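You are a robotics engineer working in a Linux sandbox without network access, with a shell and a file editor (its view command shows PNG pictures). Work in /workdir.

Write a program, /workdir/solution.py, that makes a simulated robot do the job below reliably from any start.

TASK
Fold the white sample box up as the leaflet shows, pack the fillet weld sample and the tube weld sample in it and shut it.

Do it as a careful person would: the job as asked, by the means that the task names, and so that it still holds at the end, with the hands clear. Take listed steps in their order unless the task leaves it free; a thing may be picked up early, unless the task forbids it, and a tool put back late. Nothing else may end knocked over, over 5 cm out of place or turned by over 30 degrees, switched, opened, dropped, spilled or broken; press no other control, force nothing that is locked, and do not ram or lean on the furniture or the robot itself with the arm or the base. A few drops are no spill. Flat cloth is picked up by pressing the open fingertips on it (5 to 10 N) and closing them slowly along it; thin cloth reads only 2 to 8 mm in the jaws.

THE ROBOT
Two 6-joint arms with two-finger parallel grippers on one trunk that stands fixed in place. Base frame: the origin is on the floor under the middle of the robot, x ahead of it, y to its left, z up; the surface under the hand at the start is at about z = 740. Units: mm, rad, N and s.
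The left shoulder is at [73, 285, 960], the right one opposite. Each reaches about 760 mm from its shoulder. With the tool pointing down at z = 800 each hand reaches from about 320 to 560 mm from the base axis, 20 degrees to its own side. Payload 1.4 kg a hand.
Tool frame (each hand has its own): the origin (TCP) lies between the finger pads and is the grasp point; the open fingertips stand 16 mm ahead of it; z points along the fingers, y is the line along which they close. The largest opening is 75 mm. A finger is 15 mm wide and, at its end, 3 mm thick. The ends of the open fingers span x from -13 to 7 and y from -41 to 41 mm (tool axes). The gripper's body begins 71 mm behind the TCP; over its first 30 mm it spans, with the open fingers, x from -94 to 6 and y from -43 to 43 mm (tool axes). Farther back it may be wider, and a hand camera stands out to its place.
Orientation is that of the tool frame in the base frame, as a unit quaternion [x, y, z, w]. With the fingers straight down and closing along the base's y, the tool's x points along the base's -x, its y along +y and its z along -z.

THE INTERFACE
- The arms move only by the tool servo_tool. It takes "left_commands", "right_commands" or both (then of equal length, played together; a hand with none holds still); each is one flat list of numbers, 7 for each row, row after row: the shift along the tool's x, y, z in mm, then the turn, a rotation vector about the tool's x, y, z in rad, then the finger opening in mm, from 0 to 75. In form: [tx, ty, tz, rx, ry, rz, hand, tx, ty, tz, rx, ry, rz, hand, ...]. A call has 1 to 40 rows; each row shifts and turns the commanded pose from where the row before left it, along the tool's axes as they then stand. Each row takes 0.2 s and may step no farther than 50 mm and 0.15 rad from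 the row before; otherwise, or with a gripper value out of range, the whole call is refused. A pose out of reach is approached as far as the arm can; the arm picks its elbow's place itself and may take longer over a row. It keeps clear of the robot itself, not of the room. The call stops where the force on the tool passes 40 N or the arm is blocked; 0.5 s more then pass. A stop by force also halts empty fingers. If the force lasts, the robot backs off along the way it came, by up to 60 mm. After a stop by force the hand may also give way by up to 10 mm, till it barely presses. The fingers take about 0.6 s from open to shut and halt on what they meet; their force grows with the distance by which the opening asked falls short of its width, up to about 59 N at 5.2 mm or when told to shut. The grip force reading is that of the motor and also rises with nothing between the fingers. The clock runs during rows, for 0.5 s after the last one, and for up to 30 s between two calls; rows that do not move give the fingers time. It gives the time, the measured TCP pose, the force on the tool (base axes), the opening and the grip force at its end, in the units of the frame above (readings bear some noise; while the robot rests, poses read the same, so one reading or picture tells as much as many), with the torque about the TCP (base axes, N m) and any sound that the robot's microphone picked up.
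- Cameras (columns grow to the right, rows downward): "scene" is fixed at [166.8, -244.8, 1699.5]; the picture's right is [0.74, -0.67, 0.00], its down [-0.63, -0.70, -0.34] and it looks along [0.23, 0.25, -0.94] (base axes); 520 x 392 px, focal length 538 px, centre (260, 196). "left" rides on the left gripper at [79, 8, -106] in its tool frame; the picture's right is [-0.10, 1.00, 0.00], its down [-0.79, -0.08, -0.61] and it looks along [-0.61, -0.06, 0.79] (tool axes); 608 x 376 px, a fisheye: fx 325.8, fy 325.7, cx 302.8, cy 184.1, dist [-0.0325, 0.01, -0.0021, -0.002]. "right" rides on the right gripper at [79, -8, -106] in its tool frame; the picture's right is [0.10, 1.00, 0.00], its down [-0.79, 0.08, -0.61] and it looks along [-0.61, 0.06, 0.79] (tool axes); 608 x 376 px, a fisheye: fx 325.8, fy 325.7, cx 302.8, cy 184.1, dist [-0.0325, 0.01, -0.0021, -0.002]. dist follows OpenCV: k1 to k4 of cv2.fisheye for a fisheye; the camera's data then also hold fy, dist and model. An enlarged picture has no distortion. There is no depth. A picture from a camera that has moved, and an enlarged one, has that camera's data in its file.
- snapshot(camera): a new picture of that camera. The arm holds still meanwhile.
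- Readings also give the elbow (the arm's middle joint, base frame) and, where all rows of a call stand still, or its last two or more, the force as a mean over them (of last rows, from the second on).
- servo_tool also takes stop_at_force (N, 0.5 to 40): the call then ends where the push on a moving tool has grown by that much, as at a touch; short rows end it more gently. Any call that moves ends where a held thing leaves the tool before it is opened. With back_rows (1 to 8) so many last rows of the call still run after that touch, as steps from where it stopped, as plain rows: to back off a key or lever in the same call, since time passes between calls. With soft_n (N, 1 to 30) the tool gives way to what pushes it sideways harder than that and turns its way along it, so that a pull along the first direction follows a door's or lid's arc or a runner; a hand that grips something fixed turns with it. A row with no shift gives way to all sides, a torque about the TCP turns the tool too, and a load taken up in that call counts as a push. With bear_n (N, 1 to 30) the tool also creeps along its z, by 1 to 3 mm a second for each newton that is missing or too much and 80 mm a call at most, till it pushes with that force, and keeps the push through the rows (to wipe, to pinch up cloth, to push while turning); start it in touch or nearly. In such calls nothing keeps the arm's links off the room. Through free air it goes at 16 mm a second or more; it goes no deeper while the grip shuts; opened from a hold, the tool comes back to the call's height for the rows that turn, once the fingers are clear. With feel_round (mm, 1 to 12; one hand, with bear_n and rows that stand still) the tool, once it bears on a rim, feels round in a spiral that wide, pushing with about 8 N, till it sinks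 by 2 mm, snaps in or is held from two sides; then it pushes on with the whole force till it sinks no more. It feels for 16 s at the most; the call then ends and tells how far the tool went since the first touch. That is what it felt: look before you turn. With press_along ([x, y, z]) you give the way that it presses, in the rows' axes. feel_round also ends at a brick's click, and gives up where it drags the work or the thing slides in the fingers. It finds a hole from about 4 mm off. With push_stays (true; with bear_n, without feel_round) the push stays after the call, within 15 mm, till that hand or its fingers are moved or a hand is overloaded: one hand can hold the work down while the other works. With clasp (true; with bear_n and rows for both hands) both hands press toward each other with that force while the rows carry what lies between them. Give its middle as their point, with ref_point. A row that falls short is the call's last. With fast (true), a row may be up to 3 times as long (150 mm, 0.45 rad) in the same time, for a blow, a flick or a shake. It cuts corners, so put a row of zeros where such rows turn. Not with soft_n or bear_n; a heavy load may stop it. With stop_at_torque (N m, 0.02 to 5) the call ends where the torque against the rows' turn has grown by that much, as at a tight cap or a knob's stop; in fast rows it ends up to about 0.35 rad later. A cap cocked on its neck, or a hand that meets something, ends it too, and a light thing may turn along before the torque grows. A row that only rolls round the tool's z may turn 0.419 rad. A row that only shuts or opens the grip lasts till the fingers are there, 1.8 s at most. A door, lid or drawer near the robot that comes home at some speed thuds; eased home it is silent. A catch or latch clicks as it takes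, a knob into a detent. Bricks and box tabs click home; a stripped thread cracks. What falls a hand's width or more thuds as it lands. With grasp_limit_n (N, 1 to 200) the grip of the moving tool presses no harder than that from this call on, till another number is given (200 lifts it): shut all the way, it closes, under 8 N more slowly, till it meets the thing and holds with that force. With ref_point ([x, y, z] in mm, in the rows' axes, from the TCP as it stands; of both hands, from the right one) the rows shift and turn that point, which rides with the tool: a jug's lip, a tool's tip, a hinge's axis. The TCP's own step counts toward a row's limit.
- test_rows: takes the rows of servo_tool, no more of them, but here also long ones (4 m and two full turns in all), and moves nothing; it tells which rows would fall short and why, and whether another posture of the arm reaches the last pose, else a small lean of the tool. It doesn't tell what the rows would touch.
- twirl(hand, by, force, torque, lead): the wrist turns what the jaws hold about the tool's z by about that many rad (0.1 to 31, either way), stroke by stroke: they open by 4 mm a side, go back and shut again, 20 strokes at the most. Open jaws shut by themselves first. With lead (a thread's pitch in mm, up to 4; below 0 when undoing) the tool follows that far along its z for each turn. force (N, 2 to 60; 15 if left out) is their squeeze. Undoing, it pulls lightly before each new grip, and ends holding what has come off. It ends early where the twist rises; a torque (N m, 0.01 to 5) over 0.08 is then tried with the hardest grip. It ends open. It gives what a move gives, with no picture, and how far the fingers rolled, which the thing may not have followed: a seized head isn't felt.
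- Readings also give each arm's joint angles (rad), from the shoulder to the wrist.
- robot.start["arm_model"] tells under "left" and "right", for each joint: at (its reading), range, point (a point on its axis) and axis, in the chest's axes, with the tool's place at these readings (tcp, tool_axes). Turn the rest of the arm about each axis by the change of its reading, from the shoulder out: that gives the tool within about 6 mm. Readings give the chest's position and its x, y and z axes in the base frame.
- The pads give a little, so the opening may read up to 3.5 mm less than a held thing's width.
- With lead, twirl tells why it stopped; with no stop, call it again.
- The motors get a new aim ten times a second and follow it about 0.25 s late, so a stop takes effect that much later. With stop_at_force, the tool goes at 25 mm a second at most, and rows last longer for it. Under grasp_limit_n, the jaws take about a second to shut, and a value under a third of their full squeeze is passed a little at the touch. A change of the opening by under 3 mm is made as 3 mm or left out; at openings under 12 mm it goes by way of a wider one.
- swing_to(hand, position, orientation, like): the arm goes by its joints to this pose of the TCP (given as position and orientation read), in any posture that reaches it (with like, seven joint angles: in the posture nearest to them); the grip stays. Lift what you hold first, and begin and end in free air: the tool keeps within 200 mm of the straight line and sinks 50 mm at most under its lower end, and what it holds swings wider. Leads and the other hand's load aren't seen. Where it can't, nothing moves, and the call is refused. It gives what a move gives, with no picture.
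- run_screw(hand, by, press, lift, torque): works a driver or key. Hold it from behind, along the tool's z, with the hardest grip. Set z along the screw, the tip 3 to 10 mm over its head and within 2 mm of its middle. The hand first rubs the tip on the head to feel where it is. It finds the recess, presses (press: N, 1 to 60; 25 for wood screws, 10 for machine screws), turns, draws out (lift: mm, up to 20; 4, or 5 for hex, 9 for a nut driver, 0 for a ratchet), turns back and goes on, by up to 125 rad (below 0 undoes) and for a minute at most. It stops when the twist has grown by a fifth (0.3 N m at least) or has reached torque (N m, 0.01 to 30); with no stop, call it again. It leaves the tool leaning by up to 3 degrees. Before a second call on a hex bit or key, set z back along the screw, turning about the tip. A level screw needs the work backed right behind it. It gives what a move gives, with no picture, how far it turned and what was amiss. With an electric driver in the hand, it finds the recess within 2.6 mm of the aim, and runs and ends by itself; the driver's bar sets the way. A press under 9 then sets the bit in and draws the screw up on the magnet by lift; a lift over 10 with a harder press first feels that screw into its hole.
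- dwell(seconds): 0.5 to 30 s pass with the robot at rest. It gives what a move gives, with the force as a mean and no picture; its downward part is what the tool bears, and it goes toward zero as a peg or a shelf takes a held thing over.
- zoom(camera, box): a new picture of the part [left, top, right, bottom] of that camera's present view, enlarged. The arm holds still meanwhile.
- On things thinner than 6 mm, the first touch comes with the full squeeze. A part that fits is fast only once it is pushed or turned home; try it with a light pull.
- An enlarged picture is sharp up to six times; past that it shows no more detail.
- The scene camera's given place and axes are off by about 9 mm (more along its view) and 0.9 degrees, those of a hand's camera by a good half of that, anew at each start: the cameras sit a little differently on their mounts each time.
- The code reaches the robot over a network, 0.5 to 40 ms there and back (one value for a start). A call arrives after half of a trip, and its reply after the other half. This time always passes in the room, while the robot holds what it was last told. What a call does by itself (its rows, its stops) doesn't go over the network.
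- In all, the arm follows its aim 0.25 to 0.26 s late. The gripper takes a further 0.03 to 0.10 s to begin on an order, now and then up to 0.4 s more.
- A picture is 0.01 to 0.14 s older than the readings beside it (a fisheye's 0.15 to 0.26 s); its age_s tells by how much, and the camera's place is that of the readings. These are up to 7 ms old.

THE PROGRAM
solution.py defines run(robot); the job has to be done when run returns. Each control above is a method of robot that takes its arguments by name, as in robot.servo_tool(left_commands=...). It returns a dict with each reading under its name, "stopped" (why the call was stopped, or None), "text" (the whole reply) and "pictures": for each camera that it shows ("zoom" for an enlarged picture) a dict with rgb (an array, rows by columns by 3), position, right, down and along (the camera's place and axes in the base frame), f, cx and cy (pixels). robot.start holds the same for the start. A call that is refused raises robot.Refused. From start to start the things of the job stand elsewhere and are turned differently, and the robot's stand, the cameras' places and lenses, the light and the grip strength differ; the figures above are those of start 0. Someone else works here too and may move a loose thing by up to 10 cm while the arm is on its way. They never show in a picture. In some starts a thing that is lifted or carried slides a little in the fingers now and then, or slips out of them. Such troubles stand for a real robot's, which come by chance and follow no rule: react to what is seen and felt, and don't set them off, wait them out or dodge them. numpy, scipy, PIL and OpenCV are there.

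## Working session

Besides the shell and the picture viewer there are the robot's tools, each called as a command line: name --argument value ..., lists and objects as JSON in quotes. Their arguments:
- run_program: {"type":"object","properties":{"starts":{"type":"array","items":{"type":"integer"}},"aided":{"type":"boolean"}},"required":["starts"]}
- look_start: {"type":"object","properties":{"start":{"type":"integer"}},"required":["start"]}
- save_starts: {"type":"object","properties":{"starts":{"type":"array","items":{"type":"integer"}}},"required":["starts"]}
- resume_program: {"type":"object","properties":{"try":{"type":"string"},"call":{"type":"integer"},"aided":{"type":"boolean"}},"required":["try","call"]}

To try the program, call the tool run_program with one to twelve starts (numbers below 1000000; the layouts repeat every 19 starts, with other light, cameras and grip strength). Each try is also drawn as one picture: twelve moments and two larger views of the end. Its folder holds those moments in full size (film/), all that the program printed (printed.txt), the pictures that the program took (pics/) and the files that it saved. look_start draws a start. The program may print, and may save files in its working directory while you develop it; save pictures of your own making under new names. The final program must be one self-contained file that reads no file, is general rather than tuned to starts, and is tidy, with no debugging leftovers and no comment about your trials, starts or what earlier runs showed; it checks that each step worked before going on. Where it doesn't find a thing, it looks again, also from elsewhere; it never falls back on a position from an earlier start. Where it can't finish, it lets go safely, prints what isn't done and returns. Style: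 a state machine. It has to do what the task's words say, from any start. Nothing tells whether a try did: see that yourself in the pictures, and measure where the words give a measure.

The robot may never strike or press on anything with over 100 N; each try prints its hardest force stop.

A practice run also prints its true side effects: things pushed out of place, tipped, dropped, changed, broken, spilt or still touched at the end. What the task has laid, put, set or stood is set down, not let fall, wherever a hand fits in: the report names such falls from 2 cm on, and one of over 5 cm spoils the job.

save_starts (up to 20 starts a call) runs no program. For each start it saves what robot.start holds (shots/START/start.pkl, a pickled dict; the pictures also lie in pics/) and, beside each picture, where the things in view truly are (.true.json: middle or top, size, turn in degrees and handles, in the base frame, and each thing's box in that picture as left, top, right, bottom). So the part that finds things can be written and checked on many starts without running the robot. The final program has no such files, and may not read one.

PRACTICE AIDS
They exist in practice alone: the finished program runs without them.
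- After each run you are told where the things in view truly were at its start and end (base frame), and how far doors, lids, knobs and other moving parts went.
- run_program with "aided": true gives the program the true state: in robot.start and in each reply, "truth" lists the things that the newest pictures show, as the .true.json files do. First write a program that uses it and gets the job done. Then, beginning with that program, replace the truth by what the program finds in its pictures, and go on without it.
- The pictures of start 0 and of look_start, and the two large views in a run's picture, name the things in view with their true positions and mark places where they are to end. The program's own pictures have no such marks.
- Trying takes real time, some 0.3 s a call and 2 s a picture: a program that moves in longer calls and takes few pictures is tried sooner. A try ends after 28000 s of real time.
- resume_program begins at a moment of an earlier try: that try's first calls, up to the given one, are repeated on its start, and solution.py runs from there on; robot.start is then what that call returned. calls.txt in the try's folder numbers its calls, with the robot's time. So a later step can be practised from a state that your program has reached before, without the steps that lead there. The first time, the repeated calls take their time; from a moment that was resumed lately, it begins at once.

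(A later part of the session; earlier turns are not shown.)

```bash
cd /workdir && cat src/h_strokes.py
```

```text
# ---- The strokes that fold the box, in the box frame.

CREASE_MOMENT, EAR_MOMENT = 200.0, 75.0  # N mm


def grips(out, leans=((0, 0.0),), slants=((0, 0.0),)):
    """Hands and orientations that close along out: hand, R, the finger on that side, cost.

    With a lean the fingertips lead against out; with a slant they lead sideways."""
    across = cross(out, UP)
    for hand in HANDS:
        for finger in (1, -1):
            for lean, lean_cost in leans:
                for slant, slant_cost in slants:
                    yield hand, about(across, -lean) @ about(out, slant) @ aim(-UP, finger * out), finger, lean_cost + slant_cost


def both_ways(*pairs):
    return [(0, 0.0)] + [(s * value, cost) for value, cost in pairs for s in (1, -1)]


def edge_squeeze(length):
    """The push on a flap's edge at which friction takes it up against its crease."""
    return max(4.5, 1.65 * CREASE_MOMENT / length)


class Flap:
    """Panels that turn about a crease on the table and are bent as far as top.

    Places to take their edge are (along the crease, from the crease to the edge, cost); spots to hold the box are (x, y, cost).
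    Where other card is in the flap's way, these forces press it down at the top."""

    def __init__(self, crease, top, places, spots, forces=()):
        point, axis = PANELS[crease][1:3]
        self.crease, self.top, self.places, self.spots, self.forces = crease, top, places, spots, forces
        self.hinge, self.axis = np.array([*point, CARD / 2]), np.array([*axis, 0.0])
        self.out = cross(UP, self.axis)
        self.panels = [name for name in NAMES if moved_by(crease, name)]

    def turned(self, angle, outward, upward):
        return about(self.axis, angle) @ (outward * self.out + upward * UP)

    def place(self, along, angle, radius, above=0.0):
        return self.hinge + along * np.abs(self.axis) + self.turned(angle, radius, above)

    def job(self, strokes, touchy=False):
        return Job(strokes, pressing(self.spots), self.panels,
                   [{self.crease: angle} for angle in np.arange(self.top, 0, -25)], touchy)

    def lift_job(self, opening=32.0):
        """Gets one finger under the flat edge and takes the flap round.

        One corner of the pad lifts the cut edge a little by friction while the finger rocks, so that its other corner
        stays low and can be turned in under the card."""
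        strokes = []
        across = cross(self.out, UP)
        for (hand, upright, finger, _), rock, (along, length, cost) in itertools.product(grips(self.out), (1, -1), self.places):
            def way(angle, radius, above, push, pace, yaw=10, lean=10, slant=0):
                R = about(UP, -rock * yaw) @ about(across, -lean) @ about(self.out, -rock * slant) @ upright
                place = self.place(along, angle, radius, above - CARD / 2) - rock * 4 * R @ upright.T @ across
                return Way(finger_at(place, R, opening, finger), opening, push, pace)

            def flat(reach, height, inward=0.0, upward=0.0, pace=4.0, **turn):
                return way(0, length + reach, height, self.turned(0, -inward, upward), pace, **turn)

            first, firm = CREASE_MOMENT / length * min(1.0, 7 / length / math.radians(12)), edge_squeeze(length)
            near = [flat(7, 45, slant=10), flat(6.5, 7, pace=15, slant=4)]
            edge = [flat(6.5, 0, 0, -4), flat(6.5, 0, 0, -1), flat(-1, 0, 3, -0.7)]
            walk = [flat(-1, 0, 2.5, -2.5), flat(-2, 0, firm, -2), flat(-2, 3, firm, 0, slant=10),
                    flat(-2, 6, firm, first, slant=21), flat(-2, 6, firm, first, slant=21, yaw=-3)]
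            rise, *others = self.carry(length, math.degrees(17 / length), 4.0,
                                       lambda *stop: way(*stop, yaw=-2, lean=11, slant=21))
            strokes.append(Stroke(hand, cost, near, edge, walk + rise[:1], rise, *others))
        return self.job(strokes, touchy=True)

    def push_job(self, start, opening=32.0):
        """Gets one finger behind a flap that stands off the table and takes it round."""
        strokes = []
        for (hand, R, finger, tilt_cost), (along, length, cost) in itertools.product(
                grips(self.out, ((11, 0.0), (22, 0.5)), both_ways((20, 0.5))), self.places):
            def way(angle, radius, above, push, pace):
                return Way(finger_at(self.place(along, angle, radius, above - CARD / 2), R, opening, finger), opening, push, pace)

            rise, *others = self.carry(length, start, np.clip(length * math.sin(math.radians(start)) - 10, 4, 10), way)
            behind = [Way(pose(p=12 * self.out + height * UP) @ rise[0].T, opening, pace=12) for height in (50, 0)]
            strokes.append(Stroke(hand, cost + tilt_cost, behind, rise, *others))
        return self.job(strokes)

    def carry(self, length, start, below, way):
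        """The stops that take the flap upright from an angle with a finger behind it, take it over, press it and ease it back.

        The edge sticks to the pad at first, so the finger's end follows its arc, a little below it, till the flap is steep."""
        def stop(angle, strength, pace, force=0.0):
            radius, under = length - np.interp(angle, (65, 115), (2, 12)), np.interp(angle, (65, 115), (below, 0))
            turn, squeeze = CREASE_MOMENT / radius, np.interp(angle, (24, 65), (edge_squeeze(length), 0))
            push = (strength * self.turned(angle, -squeeze, turn) - force * UP
                    - np.interp(force, (0, 8, 14), (0, 1.6, 5)) * self.out)
            return way(angle, radius - under * math.sin(math.radians(angle)), -under * math.cos(math.radians(angle)), push, pace)

        top, back = self.top, rest_after(self.top) - 16
        angles = np.union1d(np.arange(start, min(top, 127), 14), np.linspace(min(top, 133), top, 3))
        up = [stop(a, 1.0, 5 if a < 50 else 8, 0.3 * max(0, a - 133) * bool(self.forces)) for a in angles]
        down = [stop(a, 0.6 * (a - back) / (top - back), 14) for a in np.linspace(top, back, 5)[1:]]
        clear = way(back, length + 8, 0, NO_PUSH, 14)
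        steep, press = max(2, np.sum(angles < 92)), [stop(top, 0.0, 4, force) for force in self.forces]
        return up[:steep], up[steep:], press, down + [clear, Way(pose(p=35 * UP) @ clear.T, clear.opening)]

    def nudge_job(self, start):
        """Shut fingers push the standing wall in from outside, so that it rests as upright as its crease lets it."""
        strokes = []
        for hand, (R, cost) in itertools.product(HANDS, zip(HOLD_TURNS[HOLD_COSTS < 1], HOLD_COSTS)):
            def way(angle, gap, force=0.0, rise=0.0, pace=6.0):
                T = against(self.place(0, angle, 22, -CARD / 2), self.turned(angle, 0, -1), R, 0.0, 0, gap)
                return Way(pose(p=rise * UP) @ T, 0.0, -force * self.out, pace)

            ways = [way(start, 14, rise=60), way(start, 14, pace=14), way(91, 0, 1.5), way(91, 0, 3), way(91, 0, 3), way(85, 10),
                    way(85, 12, rise=60, pace=14)]
            strokes.append(Stroke(hand, cost, ways))
        return Job(strokes, pressing([(x, y, 0.0) for x in (-30, 30) for y in (-40, 0, 40, 180)]), self.panels)

    def spread_job(self):
        """Shut fingers push the wall out from inside as far as its front ear lets it go, which makes room for the lid's wing."""
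        strokes = []
        for (hand, R, _, cost), along in itertools.product(
                grips(-self.out, ((22, 0.0), (32, 0.5)), both_ways((20, 0.5))), (0, 25)):
            def way(gap, force=0.0, rise=0.0, pace=6.0):
                T = against(self.place(along, 90, 46, CARD / 2), -self.out, R, 0.0, 0, gap)
                return Way(pose(p=rise * UP) @ T, 0.0, force * self.out, pace)

            ways = [way(14, rise=60), way(14, pace=14), way(0, 2), way(0, 4), way(0, 4), way(10), way(12, rise=60, pace=14)]
            strokes.append(Stroke(hand, cost, ways))
        return Job(strokes, on_rim(), self.panels)


def rest_after(angle):
    """Where a crease comes to rest after it was bent this far."""
    return max(0.57 * (angle - 12), 0.0)


class Ear:
    """An ear on a standing side wall, and finger poses about its crease."""

    def __init__(self, end, side):
        self.name, self.wall = f'{end} ear{side}', 'side' + side
        self.out = np.array([1.0 if side == '+' else -1.0, 0.0, 0.0])
        self.along = np.array([0.0, 1.0 if end == 'back' else -1.0, 0.0])
        self.sign = dot(cross(self.out, self.along), UP)

    def job(self, strokes, angles, *touched):
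        spots = [(x, y, abs(y) / 120) for x in (-30, 30) for y in (-170, -50, 0, 50, 180) if y > -80 or angles['front'] < 10]
        return Job(strokes, pressing(spots), [self.name, *touched], [{self.name: a} for a in (45, 90, 135)])

    def turn_job(self, angles, tops=(140, 120, 100)):
        """The fingers take the ear loosely between them and turn with it."""
        strokes, wall, start = [], angles[self.wall], angles[self.name]
        for hand, finger, (slant, slant_cost), top in itertools.product(HANDS, (1, -1), both_ways((14, 0.5), (28, 2.0)), tops):
            def way(wall, angle, opening=7.0, strength=0.0, height=36.0, pace=8.0):
                T = panel_poses({self.wall: wall, self.name: angle})[self.name]
                place = (76.5 + height) * self.out + (78.2 + 44) * self.along
                R = about(UP, slant) @ aim(-self.out, finger * UP)
                return Way(T @ finger_at(place, R), opening, T[:3, 2] * strength * EAR_MOMENT / 44, pace)

            back = rest_after(top)
            ways = [way(wall, start, 34, height=80), way(wall, start, 34, pace=12), way(87, start, pace=6)]
            ways += [way(88, a, strength=0.7) for a in np.linspace(start + 12, top, 2 + int((top - start) / 22))]
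            ways += [way(88, a, strength=0.3, pace=12) for a in np.linspace(top, back, 4)[1:3]]
            ways += [way(87, back, pace=12), way(87, back, 24), way(87, back, 24, height=80, pace=14)]
            strokes.append(Stroke(hand, slant_cost + (max(tops) - top) / 12, ways))
        return self.job(strokes, angles)

    def squash_job(self, angles):
        """One finger goes round behind the half-turned ear and pinches it flat on its wall, so that it springs back square.

        The finger's leading edge must not hang far over the ear, or it wedges on the ear's top."""
        strokes, start = [], angles[self.name]
        for hand, R, finger, cost in grips(-self.out, slants=both_ways((12, 0.5), (24, 2.0))):
            overhang = math.degrees(math.asin(R[:, 2] @ self.along)) + 25 * (R[:, 0] @ self.along > 0)
            if overhang > 30:
                continue

            def way(angle, gap=0.0, force=0.0, rise=0.0, pace=8.0, wider=0.0):
                T = panel_poses({self.wall: 90, self.name: angle})[self.name]
                place = apply(T, (76.5 + 33) * self.out + (78.2 + 35) * self.along - CARD / 2 * UP)
                pad = apply(against(place, -T[:3, 2], R, 0.0, finger, gap), TIP)
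                opening = min(75.0, np.interp(angle, (100, 115, 150), (99, 92, 82)) + wider - pad @ self.out)
                push = force * T[:3, 2] * (1 if angle < 90 else np.abs(self.along))
                return Way(finger_at(pad + rise * UP, R, opening, finger), opening, push, pace)

            flat = finger_at(74.5 * self.out + 42 * self.along + 34 * UP, R)
            arc = [way(a, force=np.interp(a, (start, 130), (0.3, 1.5))) for a in np.linspace(start, 145, 6)]
            leave = [way(a, gap, pace=10) for a, gap in ((150, 0), (125, 0), (100, 3))]
            leave += [way(84, 13, 0, rise, 10, 16) for rise in (0, 50)]
            strokes.append(Stroke(hand, cost + max(overhang - 13, 0) / 2,
                                  [way(start, 12, rise=50), way(start, 12, pace=12)] + arc[:2], arc[2:],
                                  [Way(flat, 6.5, pace=4)] + [Way(flat, 6.5)] * 4, leave))
        return self.job(strokes, angles, self.wall)


BACK_EARS, FRONT_EARS = ([Ear(end, side) for side in '+-'] for end in ('back', 'front'))
SIDES = [Flap('side' + name, 158, [(0, 58.5, 0.5), (28, 58.5, 0), (-28, 58.5, 0), (55, 58.5, 1), (-55, 58.5, 1)],
              [(-s * x, y, abs(y) / 40) for x in (5, 35) for y in (-60, -30, 0, 30, 60)], (14, 18, 22, 26))
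         for name, s in (('+', 1), ('-', -1))]
FRONT = Flap('front', 80, [(0, 120.5, 0), (10, 120.5, 0.5), (-10, 120.5, 0.5)],
             [(x, y, 0.0) for x in (-25, 0, 25) for y in (-30, 10, 45)])
WINGS = [Flap('wing' + name, 166, [(233, 50.3, 0), (214, 50.3, 0.5), (252, 50.3, 0.5)],
              [(-s * x, y, 0.0) for x in (15, 40) for y in (185, 215, 250, 280)]) for name, s in (('+', 1), ('-', -1))]
TUCK = Flap('flap', 125, [(0, 48.5, 0), (36, 48.5, 0.3), (-36, 48.5, 0.3)],
            [(x, y, 0.0) for x in (-35, 0, 35) for y in (180, 195)])
PALM = np.array([-98.0, 0.0, -63.0])
TABS = 2
LOCKED, SPRUNG = (90.0, 86.0, 94.0, 90.0, 90.0), (52.0, 45.0, 45.0)  # The creases of the roll with its tabs in and out.


def roll_job(start, curl):
    """One finger takes the front wall up and its inner wall over the ears; the other backs the wall for the pinch.

    The hand is slanted so that its palm then bears on the roll and drives the tabs into their slots."""
    strokes = []
    for hand, R, finger, cost in grips(FRONT.out, both_ways((8, 3.0)), ((22, 0.0), (-22, 0.0))):
        if R[2, 0] < 0:
            continue
        along = 48 * np.sign(R[0, 0])

        def way(y, z, opening, push=NO_PUSH, pace=8.0):
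            return Way(finger_at(np.array([along, y, z]), R, opening, -finger), opening, push, pace)

        def bent(wall, inner, force, opening=66.0, off=0.0, rise=0.0, pace=6.0):
            crease = FRONT.place(0, wall, 58.3)
            edge = crease + FRONT.turned(inner, 62, 0) - [0, 7, 9]
            face = crease + FRONT.turned(inner, np.interp(inner, (105, 190, 250), (51, 48, 36)),
                                         -1.5 - np.interp(inner, (180, 270), (0, 6.7)))
            _, y, z = edge if inner < 105 else face - [0, 3 * (inner < 170), -4]
            return way(y - off, z + rise, opening or y + 84, [0, force[0], -force[1]], pace)

        def backed(wall, force=0.0, off=0.0, rise=0.0, pace=6.0):
            place, opening = FRONT.place(along, wall, 58.3, -CARD / 2) + [0, -off, rise - 9], np.interp(wall, (70, 90), (75, 52))
            return Way(finger_at(place, about(LENGTHWISE, 13) @ R, opening, finger), opening, force * CROSSWISE, pace)

        def seated(force, opening):
            return Way(finger_at(np.array([along, -77.5, 21.5]), R), opening, -force * UP, 4, PALM)

        def pinched(opening, lean, force=0.0):
            return Way(finger_at(np.array([along, -75.0, 22.0]), about(LENGTHWISE, lean) @ R), opening, -force * UP, 4)

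        over = [bent(start, start + curl, (0, 0), 66, 12, 50), bent(start, start + curl, (0, 0), 66, 12, pace=14)]
        over += [bent(a, a + curl + (a - start) / 4, (a / 55, 0)) for a in np.linspace(start, 85, 6)]
        over += [bent(92, *stop) for stop in ((115, (3, 1)), (135, (2.5, 2.5)), (155, (1.5, 3.3)), (175, (0.3, 3.8)))
                 if stop[0] > 100 + curl]
        down = [bent(90, *stop)
                for stop in ((192, (0, 4)), (205, (1, 4), 0), (220, (2, 3.5), 0), (235, (2.5, 3), 0), (250, (2.5, 2), 0))]
        if curl > 90:  # The chain is rolled already, so the outer finger takes it up.
            over = [backed(start, off=12, rise=55), backed(start, off=12, pace=12)]
            over += [backed(a, np.interp(a, (start, 90), (1, 3.8))) for a in np.linspace(start, 90, 5)]
            down = down[1:]
        seat = [seated(27, 0), seated(27, 14)]
        rock = [pinched(22, -2, 3), pinched(0, -2), pinched(0, 13)]
        strokes.append(Stroke(hand, cost, over, down, rock, seat,
                              [seated(0, 13), way(-50, 28, 60.0), way(-50, 100, 66.0, pace=16)]))
    return Job(strokes, pressing([(x, y, 0.0) for x in (-35, 0, 35) for y in (15, 35, 52)]), ROLL + ['side+', 'side-'],
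               [{'front': 90, 'top': a, 'inner': 0} for a in (0, 45, 90, 135)])


LID_PANELS = ['back', 'lid', 'wing+', 'wing-', 'flap']
RIM = 62.0
RIM_PUSH = np.array([0.0, 3.0, -14.0])


def on_lid(total, reach, above=0.0):
    """A point that rides on the lid, which has turned this far in all: first with the back wall, then on its own."""
    T = panel_poses({'back': min(total, 90), 'lid': max(total - 90, 0)})['lid']
    return apply(T, [0, 139.8 + reach, above]), T[:3, :3]


def on_rim():
    return pressing([(x, -78.5, abs(x) / 30) for x in (0, 25, -25)], RIM_PUSH, RIM, HOLD_TURNS[:, 1, 2] > 0.45)


def lid_job(strokes, sweep):
    rim = on_rim()
    rim.later = [(0, -38, 58), (0, -30, 30)]
    return Job(strokes, rim, LID_PANELS, sweep)


def raise_job(top=50.0):
    """Shut fingertips take the lid's far end up by friction, so far that it stays off the table."""
    strokes = []
    for hand, R, _, cost in grips(CROSSWISE, ((40, 0.0), (30, 0.5)), both_ways((8, 1.5))):
        def way(total, reach, above=0.0, inward=0.0, upward=0.0, pace=6.0):
            place, axes = on_lid(total, reach, above)
            return Way(finger_at(place, R), 0.0, axes @ [0, -inward, upward], pace)

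        near = [way(0, 198, 70), way(0, 190, 14, pace=15), way(0, 167, 8, pace=8)]
        edge = [way(0, 164, 0, 0, -4), way(0, 164, 0, 0, -1), way(0, 156, 0, 2.8, -0.7)]
        walk = [way(0, 156, 0, 3.8, -0.5), way(2, 156, 0, 3.8, 0.5), way(5, 156, 0, 3.8, 1.0)]
        up = [way(a, 156, 0, 3.8, 1.0, 8) for a in np.linspace(12, top, 4)]
        back = [way(top - 14, 156, 0, 1.5, 0, 12), way(top - 28, 156, pace=12), way(top - 30, 180, pace=12),
                way(top - 18, 195, pace=20)]
        strokes.append(Stroke(hand, cost, near, edge, walk, walk[-1:], up, [], back))
    return lid_job(strokes, [{'back': top}])


def lid_corner(angles):
    return apply(panel_poses(angles)['lid'], [0, 293, 0])


def close_job(back, lid):
    """Shut fingers get behind the raised lid, take it up by its far edge and push it over the box."""
    strokes = []
    corner = lid_corner({'back': back, 'lid': lid})
    start = math.degrees(math.atan2(corner[2], corner[1] - 81.5))
    for hand, R, finger, cost in grips(CROSSWISE, ((45, 0.0), (35, 0.5)), both_ways((14, 0.5), (28, 2.0))):
        def under(total, inward, upward, off=(0, 0, 0), pace=12.0):
            place, axes = on_lid(total, 153.2)
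            return Way(finger_at(place + off + R @ [0, 9 * finger, 20], R), 0.0, axes @ [0, -inward, upward], pace)

        def behind(total, reach, force, pace=12.0):
            place, axes = on_lid(total, reach, -4.5)
            return Way(finger_at(place, R), 0.0, force * axes[:, 2], pace)

        up = [under(start, 0, 0, (0, 48, 50)), under(start, 0, 0, (0, 30, -2), 16), under(start, 0, 0, (0, 18, -4), 6),
              under(start, 0.8, 0.5, (0, 0, -4))]
        up += [under(a, np.interp(a, (15, 50), (0.8, 0)), 1.0) for a in np.linspace(start + 8, max(start + 12, 62), 4)]
        if back + lid > 60:
            face = panel_poses({'back': back, 'lid': lid})['lid']
            up = [Way(finger_at(apply(face, [0, 139.8 + reach, -off]), R), 0.0, pace=12)
                  for reach, off in ((150, 45), (120, 20), (120, 4))]
        up += [behind(*stop) for stop in ((78, 128, 1.3), (95, 118, 1.6), (110, 112, 1.6), (125, 105, 1.6), (140, 100, 1.6))
               if stop[0] > back + lid + 8]
        home = [behind(174, 104, 2.5, 6), behind(181, 108, 2.5, 3)]
        strokes.append(Stroke(hand, cost, up, [behind(a, 100, 1.8, 4) for a in (154, 158, 163, 170)], home,
                              [behind(176, 108, 0, 6), Way(pose(p=60 * UP) @ home[-1].T, 0.0)]))
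    return lid_job(strokes, [{'back': 90, 'lid': a} for a in (30, 50)])


def tucking(hold, y, z, force=0.0, pace=6.0):
    """The stop at which the hand that held the rim bears on an upright face above it."""
    place = np.array([apply(hold.T, TIP)[0], y, z])
    return Way(against(place, -CROSSWISE, hold.T[:3, :3], 0.0, 0), 0.0, force * CROSSWISE, pace)
```

```bash
cd /workdir && cat src/j_steps.py src/c_model.py && sed -n 1,145p src/a_base.py
```

```text
# ---- Making the strokes, by feel.

def play(crew, job):
    stroke = crew.prepare(job)
    crew.perform(stroke.hand, stroke.ways)


def squash(crew, job):
    """Pinches an ear on its wall, unless the finger sticks on the way round it."""
    stroke = crew.prepare(job)
    hand, (near, arc, pinch, leave) = stroke.hand, stroke.phases
    crew.perform(hand, near)
    if np.linalg.norm(crew.guide(hand, arc, within=9, most=3)[:2]) < 16:
        crew.perform(hand, pinch)
    crew.perform(hand, leave)


def take_round(crew, hand, rise, over, press, back):
    """Takes a flap round with a finger that is behind it; False if it slips off."""
    if not crew.climb(hand, rise):
        return give_up(crew, hand, rise[-1])
    crew.perform(hand, over)
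    if press:
        crew.press(hand, press, heading(*over[-2:]))
    crew.perform(hand, back)
    return True


def give_up(crew, hand, way):
    crew.perform(hand, [Way(pose(p=40 * UP) @ way.T, way.opening, pace=14)])
    return False


def push(crew, job):
    """Takes a flap round that stands off the table."""
    stroke = crew.prepare(job)
    hand, (behind, rise, *others) = stroke.hand, stroke.phases
    crew.perform(hand, behind)
    crew.guide(hand, rise[:1])
    return take_round(crew, hand, rise, *others)


def lift(crew, job):
    """Takes a flat flap up by its edge; False if the finger did not get under it or slipped off."""
    stroke = crew.prepare(job)
    hand, (near, edge, walk, rise, *others) = stroke.hand, stroke.phases
    crew.perform(hand, near)
    crew.rig.settle(hand)
    for way in edge[:2]:
        crew.perform(hand, [way])
    shift = UP * np.clip(-crew.lack(hand, edge[1])[2] - 1, -5, 5)  # How much sooner than reckoned the finger met the table.
    crew.creep(hand, edge[2].changed(shift))
    for way in walk:
        crew.perform(hand, [way.changed(shift)])
    lack = crew.lack(hand, walk[-1].changed(shift))
    if np.linalg.norm(lack) > 16:
        return give_up(crew, hand, walk[-1])
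    shift -= lack * [1, 1, 0] * 0.7  # The box has given way, and the finger must keep its squeeze on the edge.
    return take_round(crew, hand, [way.changed(shift) for way in rise], *others)


def roll(crew, stroke):
    """Rolls the front wall over the ears and, unless it jams, works it down till both tabs have clicked and are pressed home."""
    hand, (over, down, rock, seat, leave), rig = stroke.hand, stroke.phases, crew.rig
    clicks = rig.clicks + TABS
    crew.perform(hand, over)
    if any(crew.guide(hand, [way], most=8.0)[2] < -14 for way in down):
        crew.perform(hand, [over[-1], Way(pose(p=60 * UP) @ over[-1].T, over[-1].opening, pace=10)])
        return
    for turn in range(12):
        crew.perform(hand, rock[:2], rest=3, grasp_limit_n=200)
        if rig.clicks < clicks and rig.width[hand] > 12.5 and turn % 3 < 2:
            crew.perform(hand, rock[2:], rest=5)  # The tabs stand on the floor: the inner finger has to lift them along.
            crew.perform(hand, [Way(way.T, rig.width[hand] + 4, pace=4) for way in rock[:0:-1]])
            continue
        for squeeze in (200, 28, 14, 9, 5, 3, 0):  # The pinch keeps the tabs over their slots as it lets the palm through.
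            with contextlib.suppress(Trouble):  # With the joints' friction the palm's push may reach the force limit.
                crew.perform(hand, [seat[squeeze == 0]], rest=3, grasp_limit_n=squeeze or 3)
        if rig.clicks >= clicks:
            break
    crew.perform(hand, leave, grasp_limit_n=200)


def tuck(crew, hand, down, hold, force):
    """Lowers the lid while the hand that held the rim bends the flap in; True if the flap's edge has passed the rim."""
    crew.guide(hand, down[:1], within=4)
    crew.perform(hold.hand, [tucking(hold, -82, 108, 1.0), tucking(hold, -68, 98, 2.5), tucking(hold, -61, 90, force)], rest=3)
    for way, (y, z) in zip(down[1:], ((-61, 79), (-63, 70), (-69, 69))):
        crew.together({hand: way, hold.hand: tucking(hold, y, z, force, 4)})
    inside = crew.lack(hand, down[-1])[2] > -9
    if not inside:
        crew.perform(hand, down[:1])
    crew.perform(hold.hand, [tucking(hold, -95, 76), tucking(hold, -112, 90, pace=10), tucking(hold, -112, 114, pace=12)])
    return inside


def shut(crew, job):
    """One hand brings the lid over and presses it home once the other has tucked the flap in; False if the lid stays open."""
    stroke = crew.prepare(job)
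    hand, (up, down, home, leave), hold = stroke.hand, stroke.phases, crew.hold
    crew.perform(hand, up)
    if crew.lack(hand, up[-1]) @ heading(*up[-2:]) > 11:  # A wing sits on its side wall.
        crew.perform(hand, up[::-1][:5])
        return False
    crew.hold = None
    crew.rig.move(hold.hand, Way(hold.anchor, 0.0))
    crew.perform(hold.hand, [tucking(hold, -78, 72, pace=4), tucking(hold, -108, 94, pace=10), tucking(hold, -112, 114, pace=12)])
    inside = any(tuck(crew, hand, down, hold, force) for force in (3.2, 4.2, 5.2))
    if inside:
        crew.guide(hand, home, within=3)
    crew.perform(hand, leave if inside else up[::-1][:5])
    return inside


# ---- The box as a tree of panels, and the cameras.

TABLE = 740.0
CARD = 3.0


def mirrored(points):
    return [(-x, y) for x, y in points]


def flipped(points):
    return [(x, -y) for x, y in points]


def whole(half):
    return half + mirrored(half)[::-1]


SIDE_SHAPE = [(76.5, -78.2), (135.0, -78.2), (135.0, 78.2), (76.5, 78.2)]
EAR_SHAPE = [(79.7, 78.2), (132.7, 78.2), (132.7, 118.0), (122.5, 137.4), (79.7, 137.4)]
WING_SHAPE = [(72.0, 145.2), (82.0, 147.2), (92.0, 153.7), (102.0, 165.0), (112.0, 180.0), (122.3, 200.0), (122.3, 266.0),
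              (72.0, 285.5)]
# name: (parent, a point of the crease, its axis, the outline on the flat blank)
PANELS = {
    'base': (None, None, None, whole([(76.5, -81.5), (76.5, 81.5)])),
    'side+': ('base', (76.5, 0), (0, -1), SIDE_SHAPE),
    'side-': ('base', (-76.5, 0), (0, 1), mirrored(SIDE_SHAPE)),
    'back ear+': ('side+', (0, 78.2), (1, 0), EAR_SHAPE),
    'back ear-': ('side-', (0, 78.2), (1, 0), mirrored(EAR_SHAPE)),
    'front ear+': ('side+', (0, -78.2), (-1, 0), flipped(EAR_SHAPE)),
    'front ear-': ('side-', (0, -78.2), (-1, 0), flipped(mirrored(EAR_SHAPE))),
    'front': ('base', (0, -81.5), (-1, 0), whole([(78.0, -139.8), (78.0, -81.5)])),
    'top': ('front', (0, -139.8), (-1, 0), whole([(74.0, -146.5), (74.0, -139.8)])),
    'inner': ('top', (0, -146.5), (-1, 0), whole([(71.0, -202.0), (74.0, -146.5)])),
    'back': ('base', (0, 81.5), (1, 0), whole([(76.5, 81.5), (76.5, 139.8)])),
    'lid': ('back', (0, 139.8), (1, 0), whole([(72.0, 139.8), (72.0, 293.0)])),
    'wing+': ('lid', (72.0, 0), (0, -1), WING_SHAPE),
    'wing-': ('lid', (-72.0, 0), (0, 1), mirrored(WING_SHAPE)),
    'flap': ('lid', (0, 293.0), (1, 0), whole([(67.0, 293.0), (55.5, 341.5)])),
}


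def panel_poses(angles):
    """Where each panel of the flat blank (mid-plane at z = 0) lies in the box frame, for crease angles in degrees."""
    poses = {}
    for name, (parent, point, axis, _) in PANELS.items():
        if parent is None:
            poses[name] = pose(p=(0, 0, CARD / 2))
        else:
            R = rot(np.array([*axis, 0.0]) * math.radians(angles.get(name, 0.0)))
            p = np.array([*point, 0.0])
            poses[name] = poses[parent] @ pose(R, p - R @ p)
    return poses


class Camera:
    """A picture with its lens."""

    def __init__(self, picture):
        self.rgb = np.asarray(picture['rgb'])
        axes = np.column_stack([picture['right'], picture['down'], picture['along']])
        u, _, vt = np.linalg.svd(axes)
        self.T = pose(u @ vt, picture['position'])
        self.f = np.array([picture['f'], picture.get('fy', picture['f'])], float)
        self.centre = np.array([picture['cx'], picture['cy']], float) - 0.5
        self.dist = np.asarray(picture['dist'], float) if picture.get('model') == 'fisheye' else None
        self.size = np.array(self.rgb.shape[1::-1])

    def pixels(self, P):
        """Pixels of points given in the camera's frame."""
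        if self.dist is None:
            return self.centre + self.f * P[..., :2] / np.maximum(P[..., 2:], 1e-3)
        r = np.maximum(np.hypot(P[..., 0], P[..., 1]), 1e-9)
        t = np.minimum(np.arctan2(r, P[..., 2]), 1.4)
        k, s = self.dist, t * t
        return self.centre + self.f * P[..., :2] * (t * (1 + s * (k[0] + s * (k[1] + s * (k[2] + s * k[3])))) / r)[..., None]

    def rays(self, uv):
        """Unit rays, in the camera's frame, through pixels."""
        m = (np.asarray(uv, float) - self.centre) / self.f
        if self.dist is None:
            d = np.concatenate([m, np.ones_like(m[..., :1])], -1)
            return d / np.linalg.norm(d, axis=-1, keepdims=True)
        r = np.maximum(np.linalg.norm(m, axis=-1), 1e-9)
        t, k = r.copy(), self.dist
        for _ in range(8):
            s = t * t
            t = r / (1 + s * (k[0] + s * (k[1] + s * (k[2] + s * k[3]))))
        return np.concatenate([m * (np.sin(t) / r)[..., None], np.cos(t)[..., None]], -1)
"""Folds a roll-end mailer box as its leaflet shows, packs two weld samples in it and shuts it.

The order is: both sides up, the four ears in, the front wall up and rolled over its ears till the tabs click, the samples in,
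the lid's wings and flap in, the lid over and its flap tucked behind the front wall. Card springs back, so each crease is
overfolded and then looked at; Task, the state machine, picks each step from what was last seen.

Units are mm, N and s; angles are in degrees for creases and in rad for joints and turns of the box. The box frame has its
origin in the middle of the box's floor, with y toward the lid and z up.
"""
import collections
import contextlib
import copy
import itertools
import math
import re

import cv2
import numpy as np
from scipy import ndimage
from scipy.spatial.transform import Rotation


# ---- Geometry.

LENGTHWISE, CROSSWISE, UP = np.eye(3)


def unit(v):
    v = np.asarray(v, float)
    return v / np.linalg.norm(v)


def dot(a, b):
    return np.sum(a * b, -1)


def cross(a, b):
    a, b = np.asarray(a, float), np.asarray(b, float)
    return a[..., [1, 2, 0]] * b[..., [2, 0, 1]] - a[..., [2, 0, 1]] * b[..., [1, 2, 0]]


def level(azimuth):
    return np.stack([np.cos(azimuth), np.sin(azimuth), 0.0 * azimuth], -1)


def tipped(out, angle):
    """Straight up, tipped toward out by an angle."""
    angle = np.asarray(angle)[..., None]
    return out * np.sin(angle) + UP * np.cos(angle)


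def rot(vec):
    return cv2.Rodrigues(np.asarray(vec, float))[0]


def about(axis, degrees):
    return rot(np.asarray(axis, float) * math.radians(degrees))


def rotvec(R):
    return Rotation.from_matrix(R).as_rotvec()


def pose(R=None, p=(0, 0, 0)):
    T = np.eye(4)
    if R is not None:
        T[:3, :3] = R
    T[:3, 3] = p
    return T


def inv(T):
    return pose(T[:3, :3].T, -T[:3, :3].T @ T[:3, 3])


def apply(T, P):
    return np.asarray(P, float) @ T[:3, :3].T + T[:3, 3]


def aim(along, closing):
    """Tool orientation with the fingers along one direction, closing along the other."""
    z = unit(along)
    y = unit(np.asarray(closing, float) - z * np.dot(closing, z))
    return np.column_stack([cross(y, z), y, z])


def blend(A, B, s):
    turn = rotvec(A[:3, :3].T @ B[:3, :3])
    return pose(A[:3, :3] @ rot(s * turn), A[:3, 3] + s * (B[:3, 3] - A[:3, 3]))


def wrap(a):
    return (a + math.pi) % (2 * math.pi) - math.pi


# ---- The arms' joints.

SIDE = {'left': 1.0, 'right': -1.0}
JOINT_LOW = np.array([-2.583, -1.536, 0.035, -1.536, 0.035, -2.059])
JOINT_HIGH = np.array([3.019, 2.059, 3.054, 1.536, 3.107, 2.059])
ROOT = np.array([60.0, 300.0, 960.0])
SHOULDER, UPPER_ARM, FOREARM, FOREARM_BEND, WRIST, HAND, CRANK = 20.0, 264.0, 252.25, 0.2402, 74.0, 166.35, 44.1


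def joints_for(hand, T):
    """The six joint angles for tool poses, and how many mm of stretch the arm has left."""
    s, x, z = SIDE[hand], T[..., :3, 0], T[..., :3, 2]
    knuckle = T[..., :3, 3] - HAND * z - CRANK * x - ROOT * [1, s, 1]
    azimuth = np.arctan2(knuckle[..., 1], knuckle[..., 0])
    out, across = level(azimuth), level(azimuth + math.pi / 2)
    pitch = np.arctan2(dot(z, out), z[..., 2]) % (2 * math.pi)
    r = dot(knuckle, out) - SHOULDER - WRIST * np.sin(pitch)
    h = knuckle[..., 2] - WRIST * np.cos(pitch)
    d = np.hypot(r, h)
    bend = np.arccos(np.clip((d * d - UPPER_ARM ** 2 - FOREARM ** 2) / (2 * UPPER_ARM * FOREARM), -1, 1))
    shoulder = np.arctan2(r, h) - np.arctan2(FOREARM * np.sin(bend), UPPER_ARM + FOREARM * np.cos(bend))
    elbow = bend + FOREARM_BEND
    ahead = tipped(out, pitch + math.pi / 2)
    roll = np.arctan2(dot(x, cross(z, ahead)), dot(x, ahead))
    yaw = math.pi / 2 + s * np.arcsin(np.clip(dot(z, across), -1, 1))
    return np.stack([-s * azimuth, shoulder, elbow, pitch - shoulder - elbow, yaw, -s * roll], -1), UPPER_ARM + FOREARM - d


def arm_at(hand, q):
    """For joint angles: the tool's pose, points on the six joint axes, and their directions."""
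    s = SIDE[hand]
    out, across = level(-s * q[..., 0]), level(math.pi / 2 - s * q[..., 0])
    root = ROOT * [1, s, 1] + 0 * out
    shoulder = root + SHOULDER * out
    elbow = shoulder + UPPER_ARM * tipped(out, q[..., 1])
    wrist = elbow + FOREARM * tipped(out, q[..., 1] + q[..., 2] - FOREARM_BEND)
    pitch = q[..., 1:4].sum(-1)
    link, ahead = tipped(out, pitch), tipped(out, pitch + math.pi / 2)
    knuckle = wrist + WRIST * link
    z = link * np.sin(q[..., 4:5]) - s * across * np.cos(q[..., 4:5])
    x = ahead * np.cos(q[..., 5:]) - s * cross(z, ahead) * np.sin(q[..., 5:])
    T = np.zeros(q.shape[:-1] + (4, 4))
    T[..., :3, :] = np.stack([x, cross(z, x), z, knuckle + HAND * z + CRANK * x], -1)
    T[..., 3, 3] = 1
    return (T, np.stack([root, shoulder, elbow, wrist, knuckle, knuckle], -2),
            np.stack([-s * UP + 0 * out, across, across, across, -s * ahead, -s * z], -2))


def joint_axes(hand, T):
    return arm_at(hand, joints_for(hand, T)[0])[1:]
```

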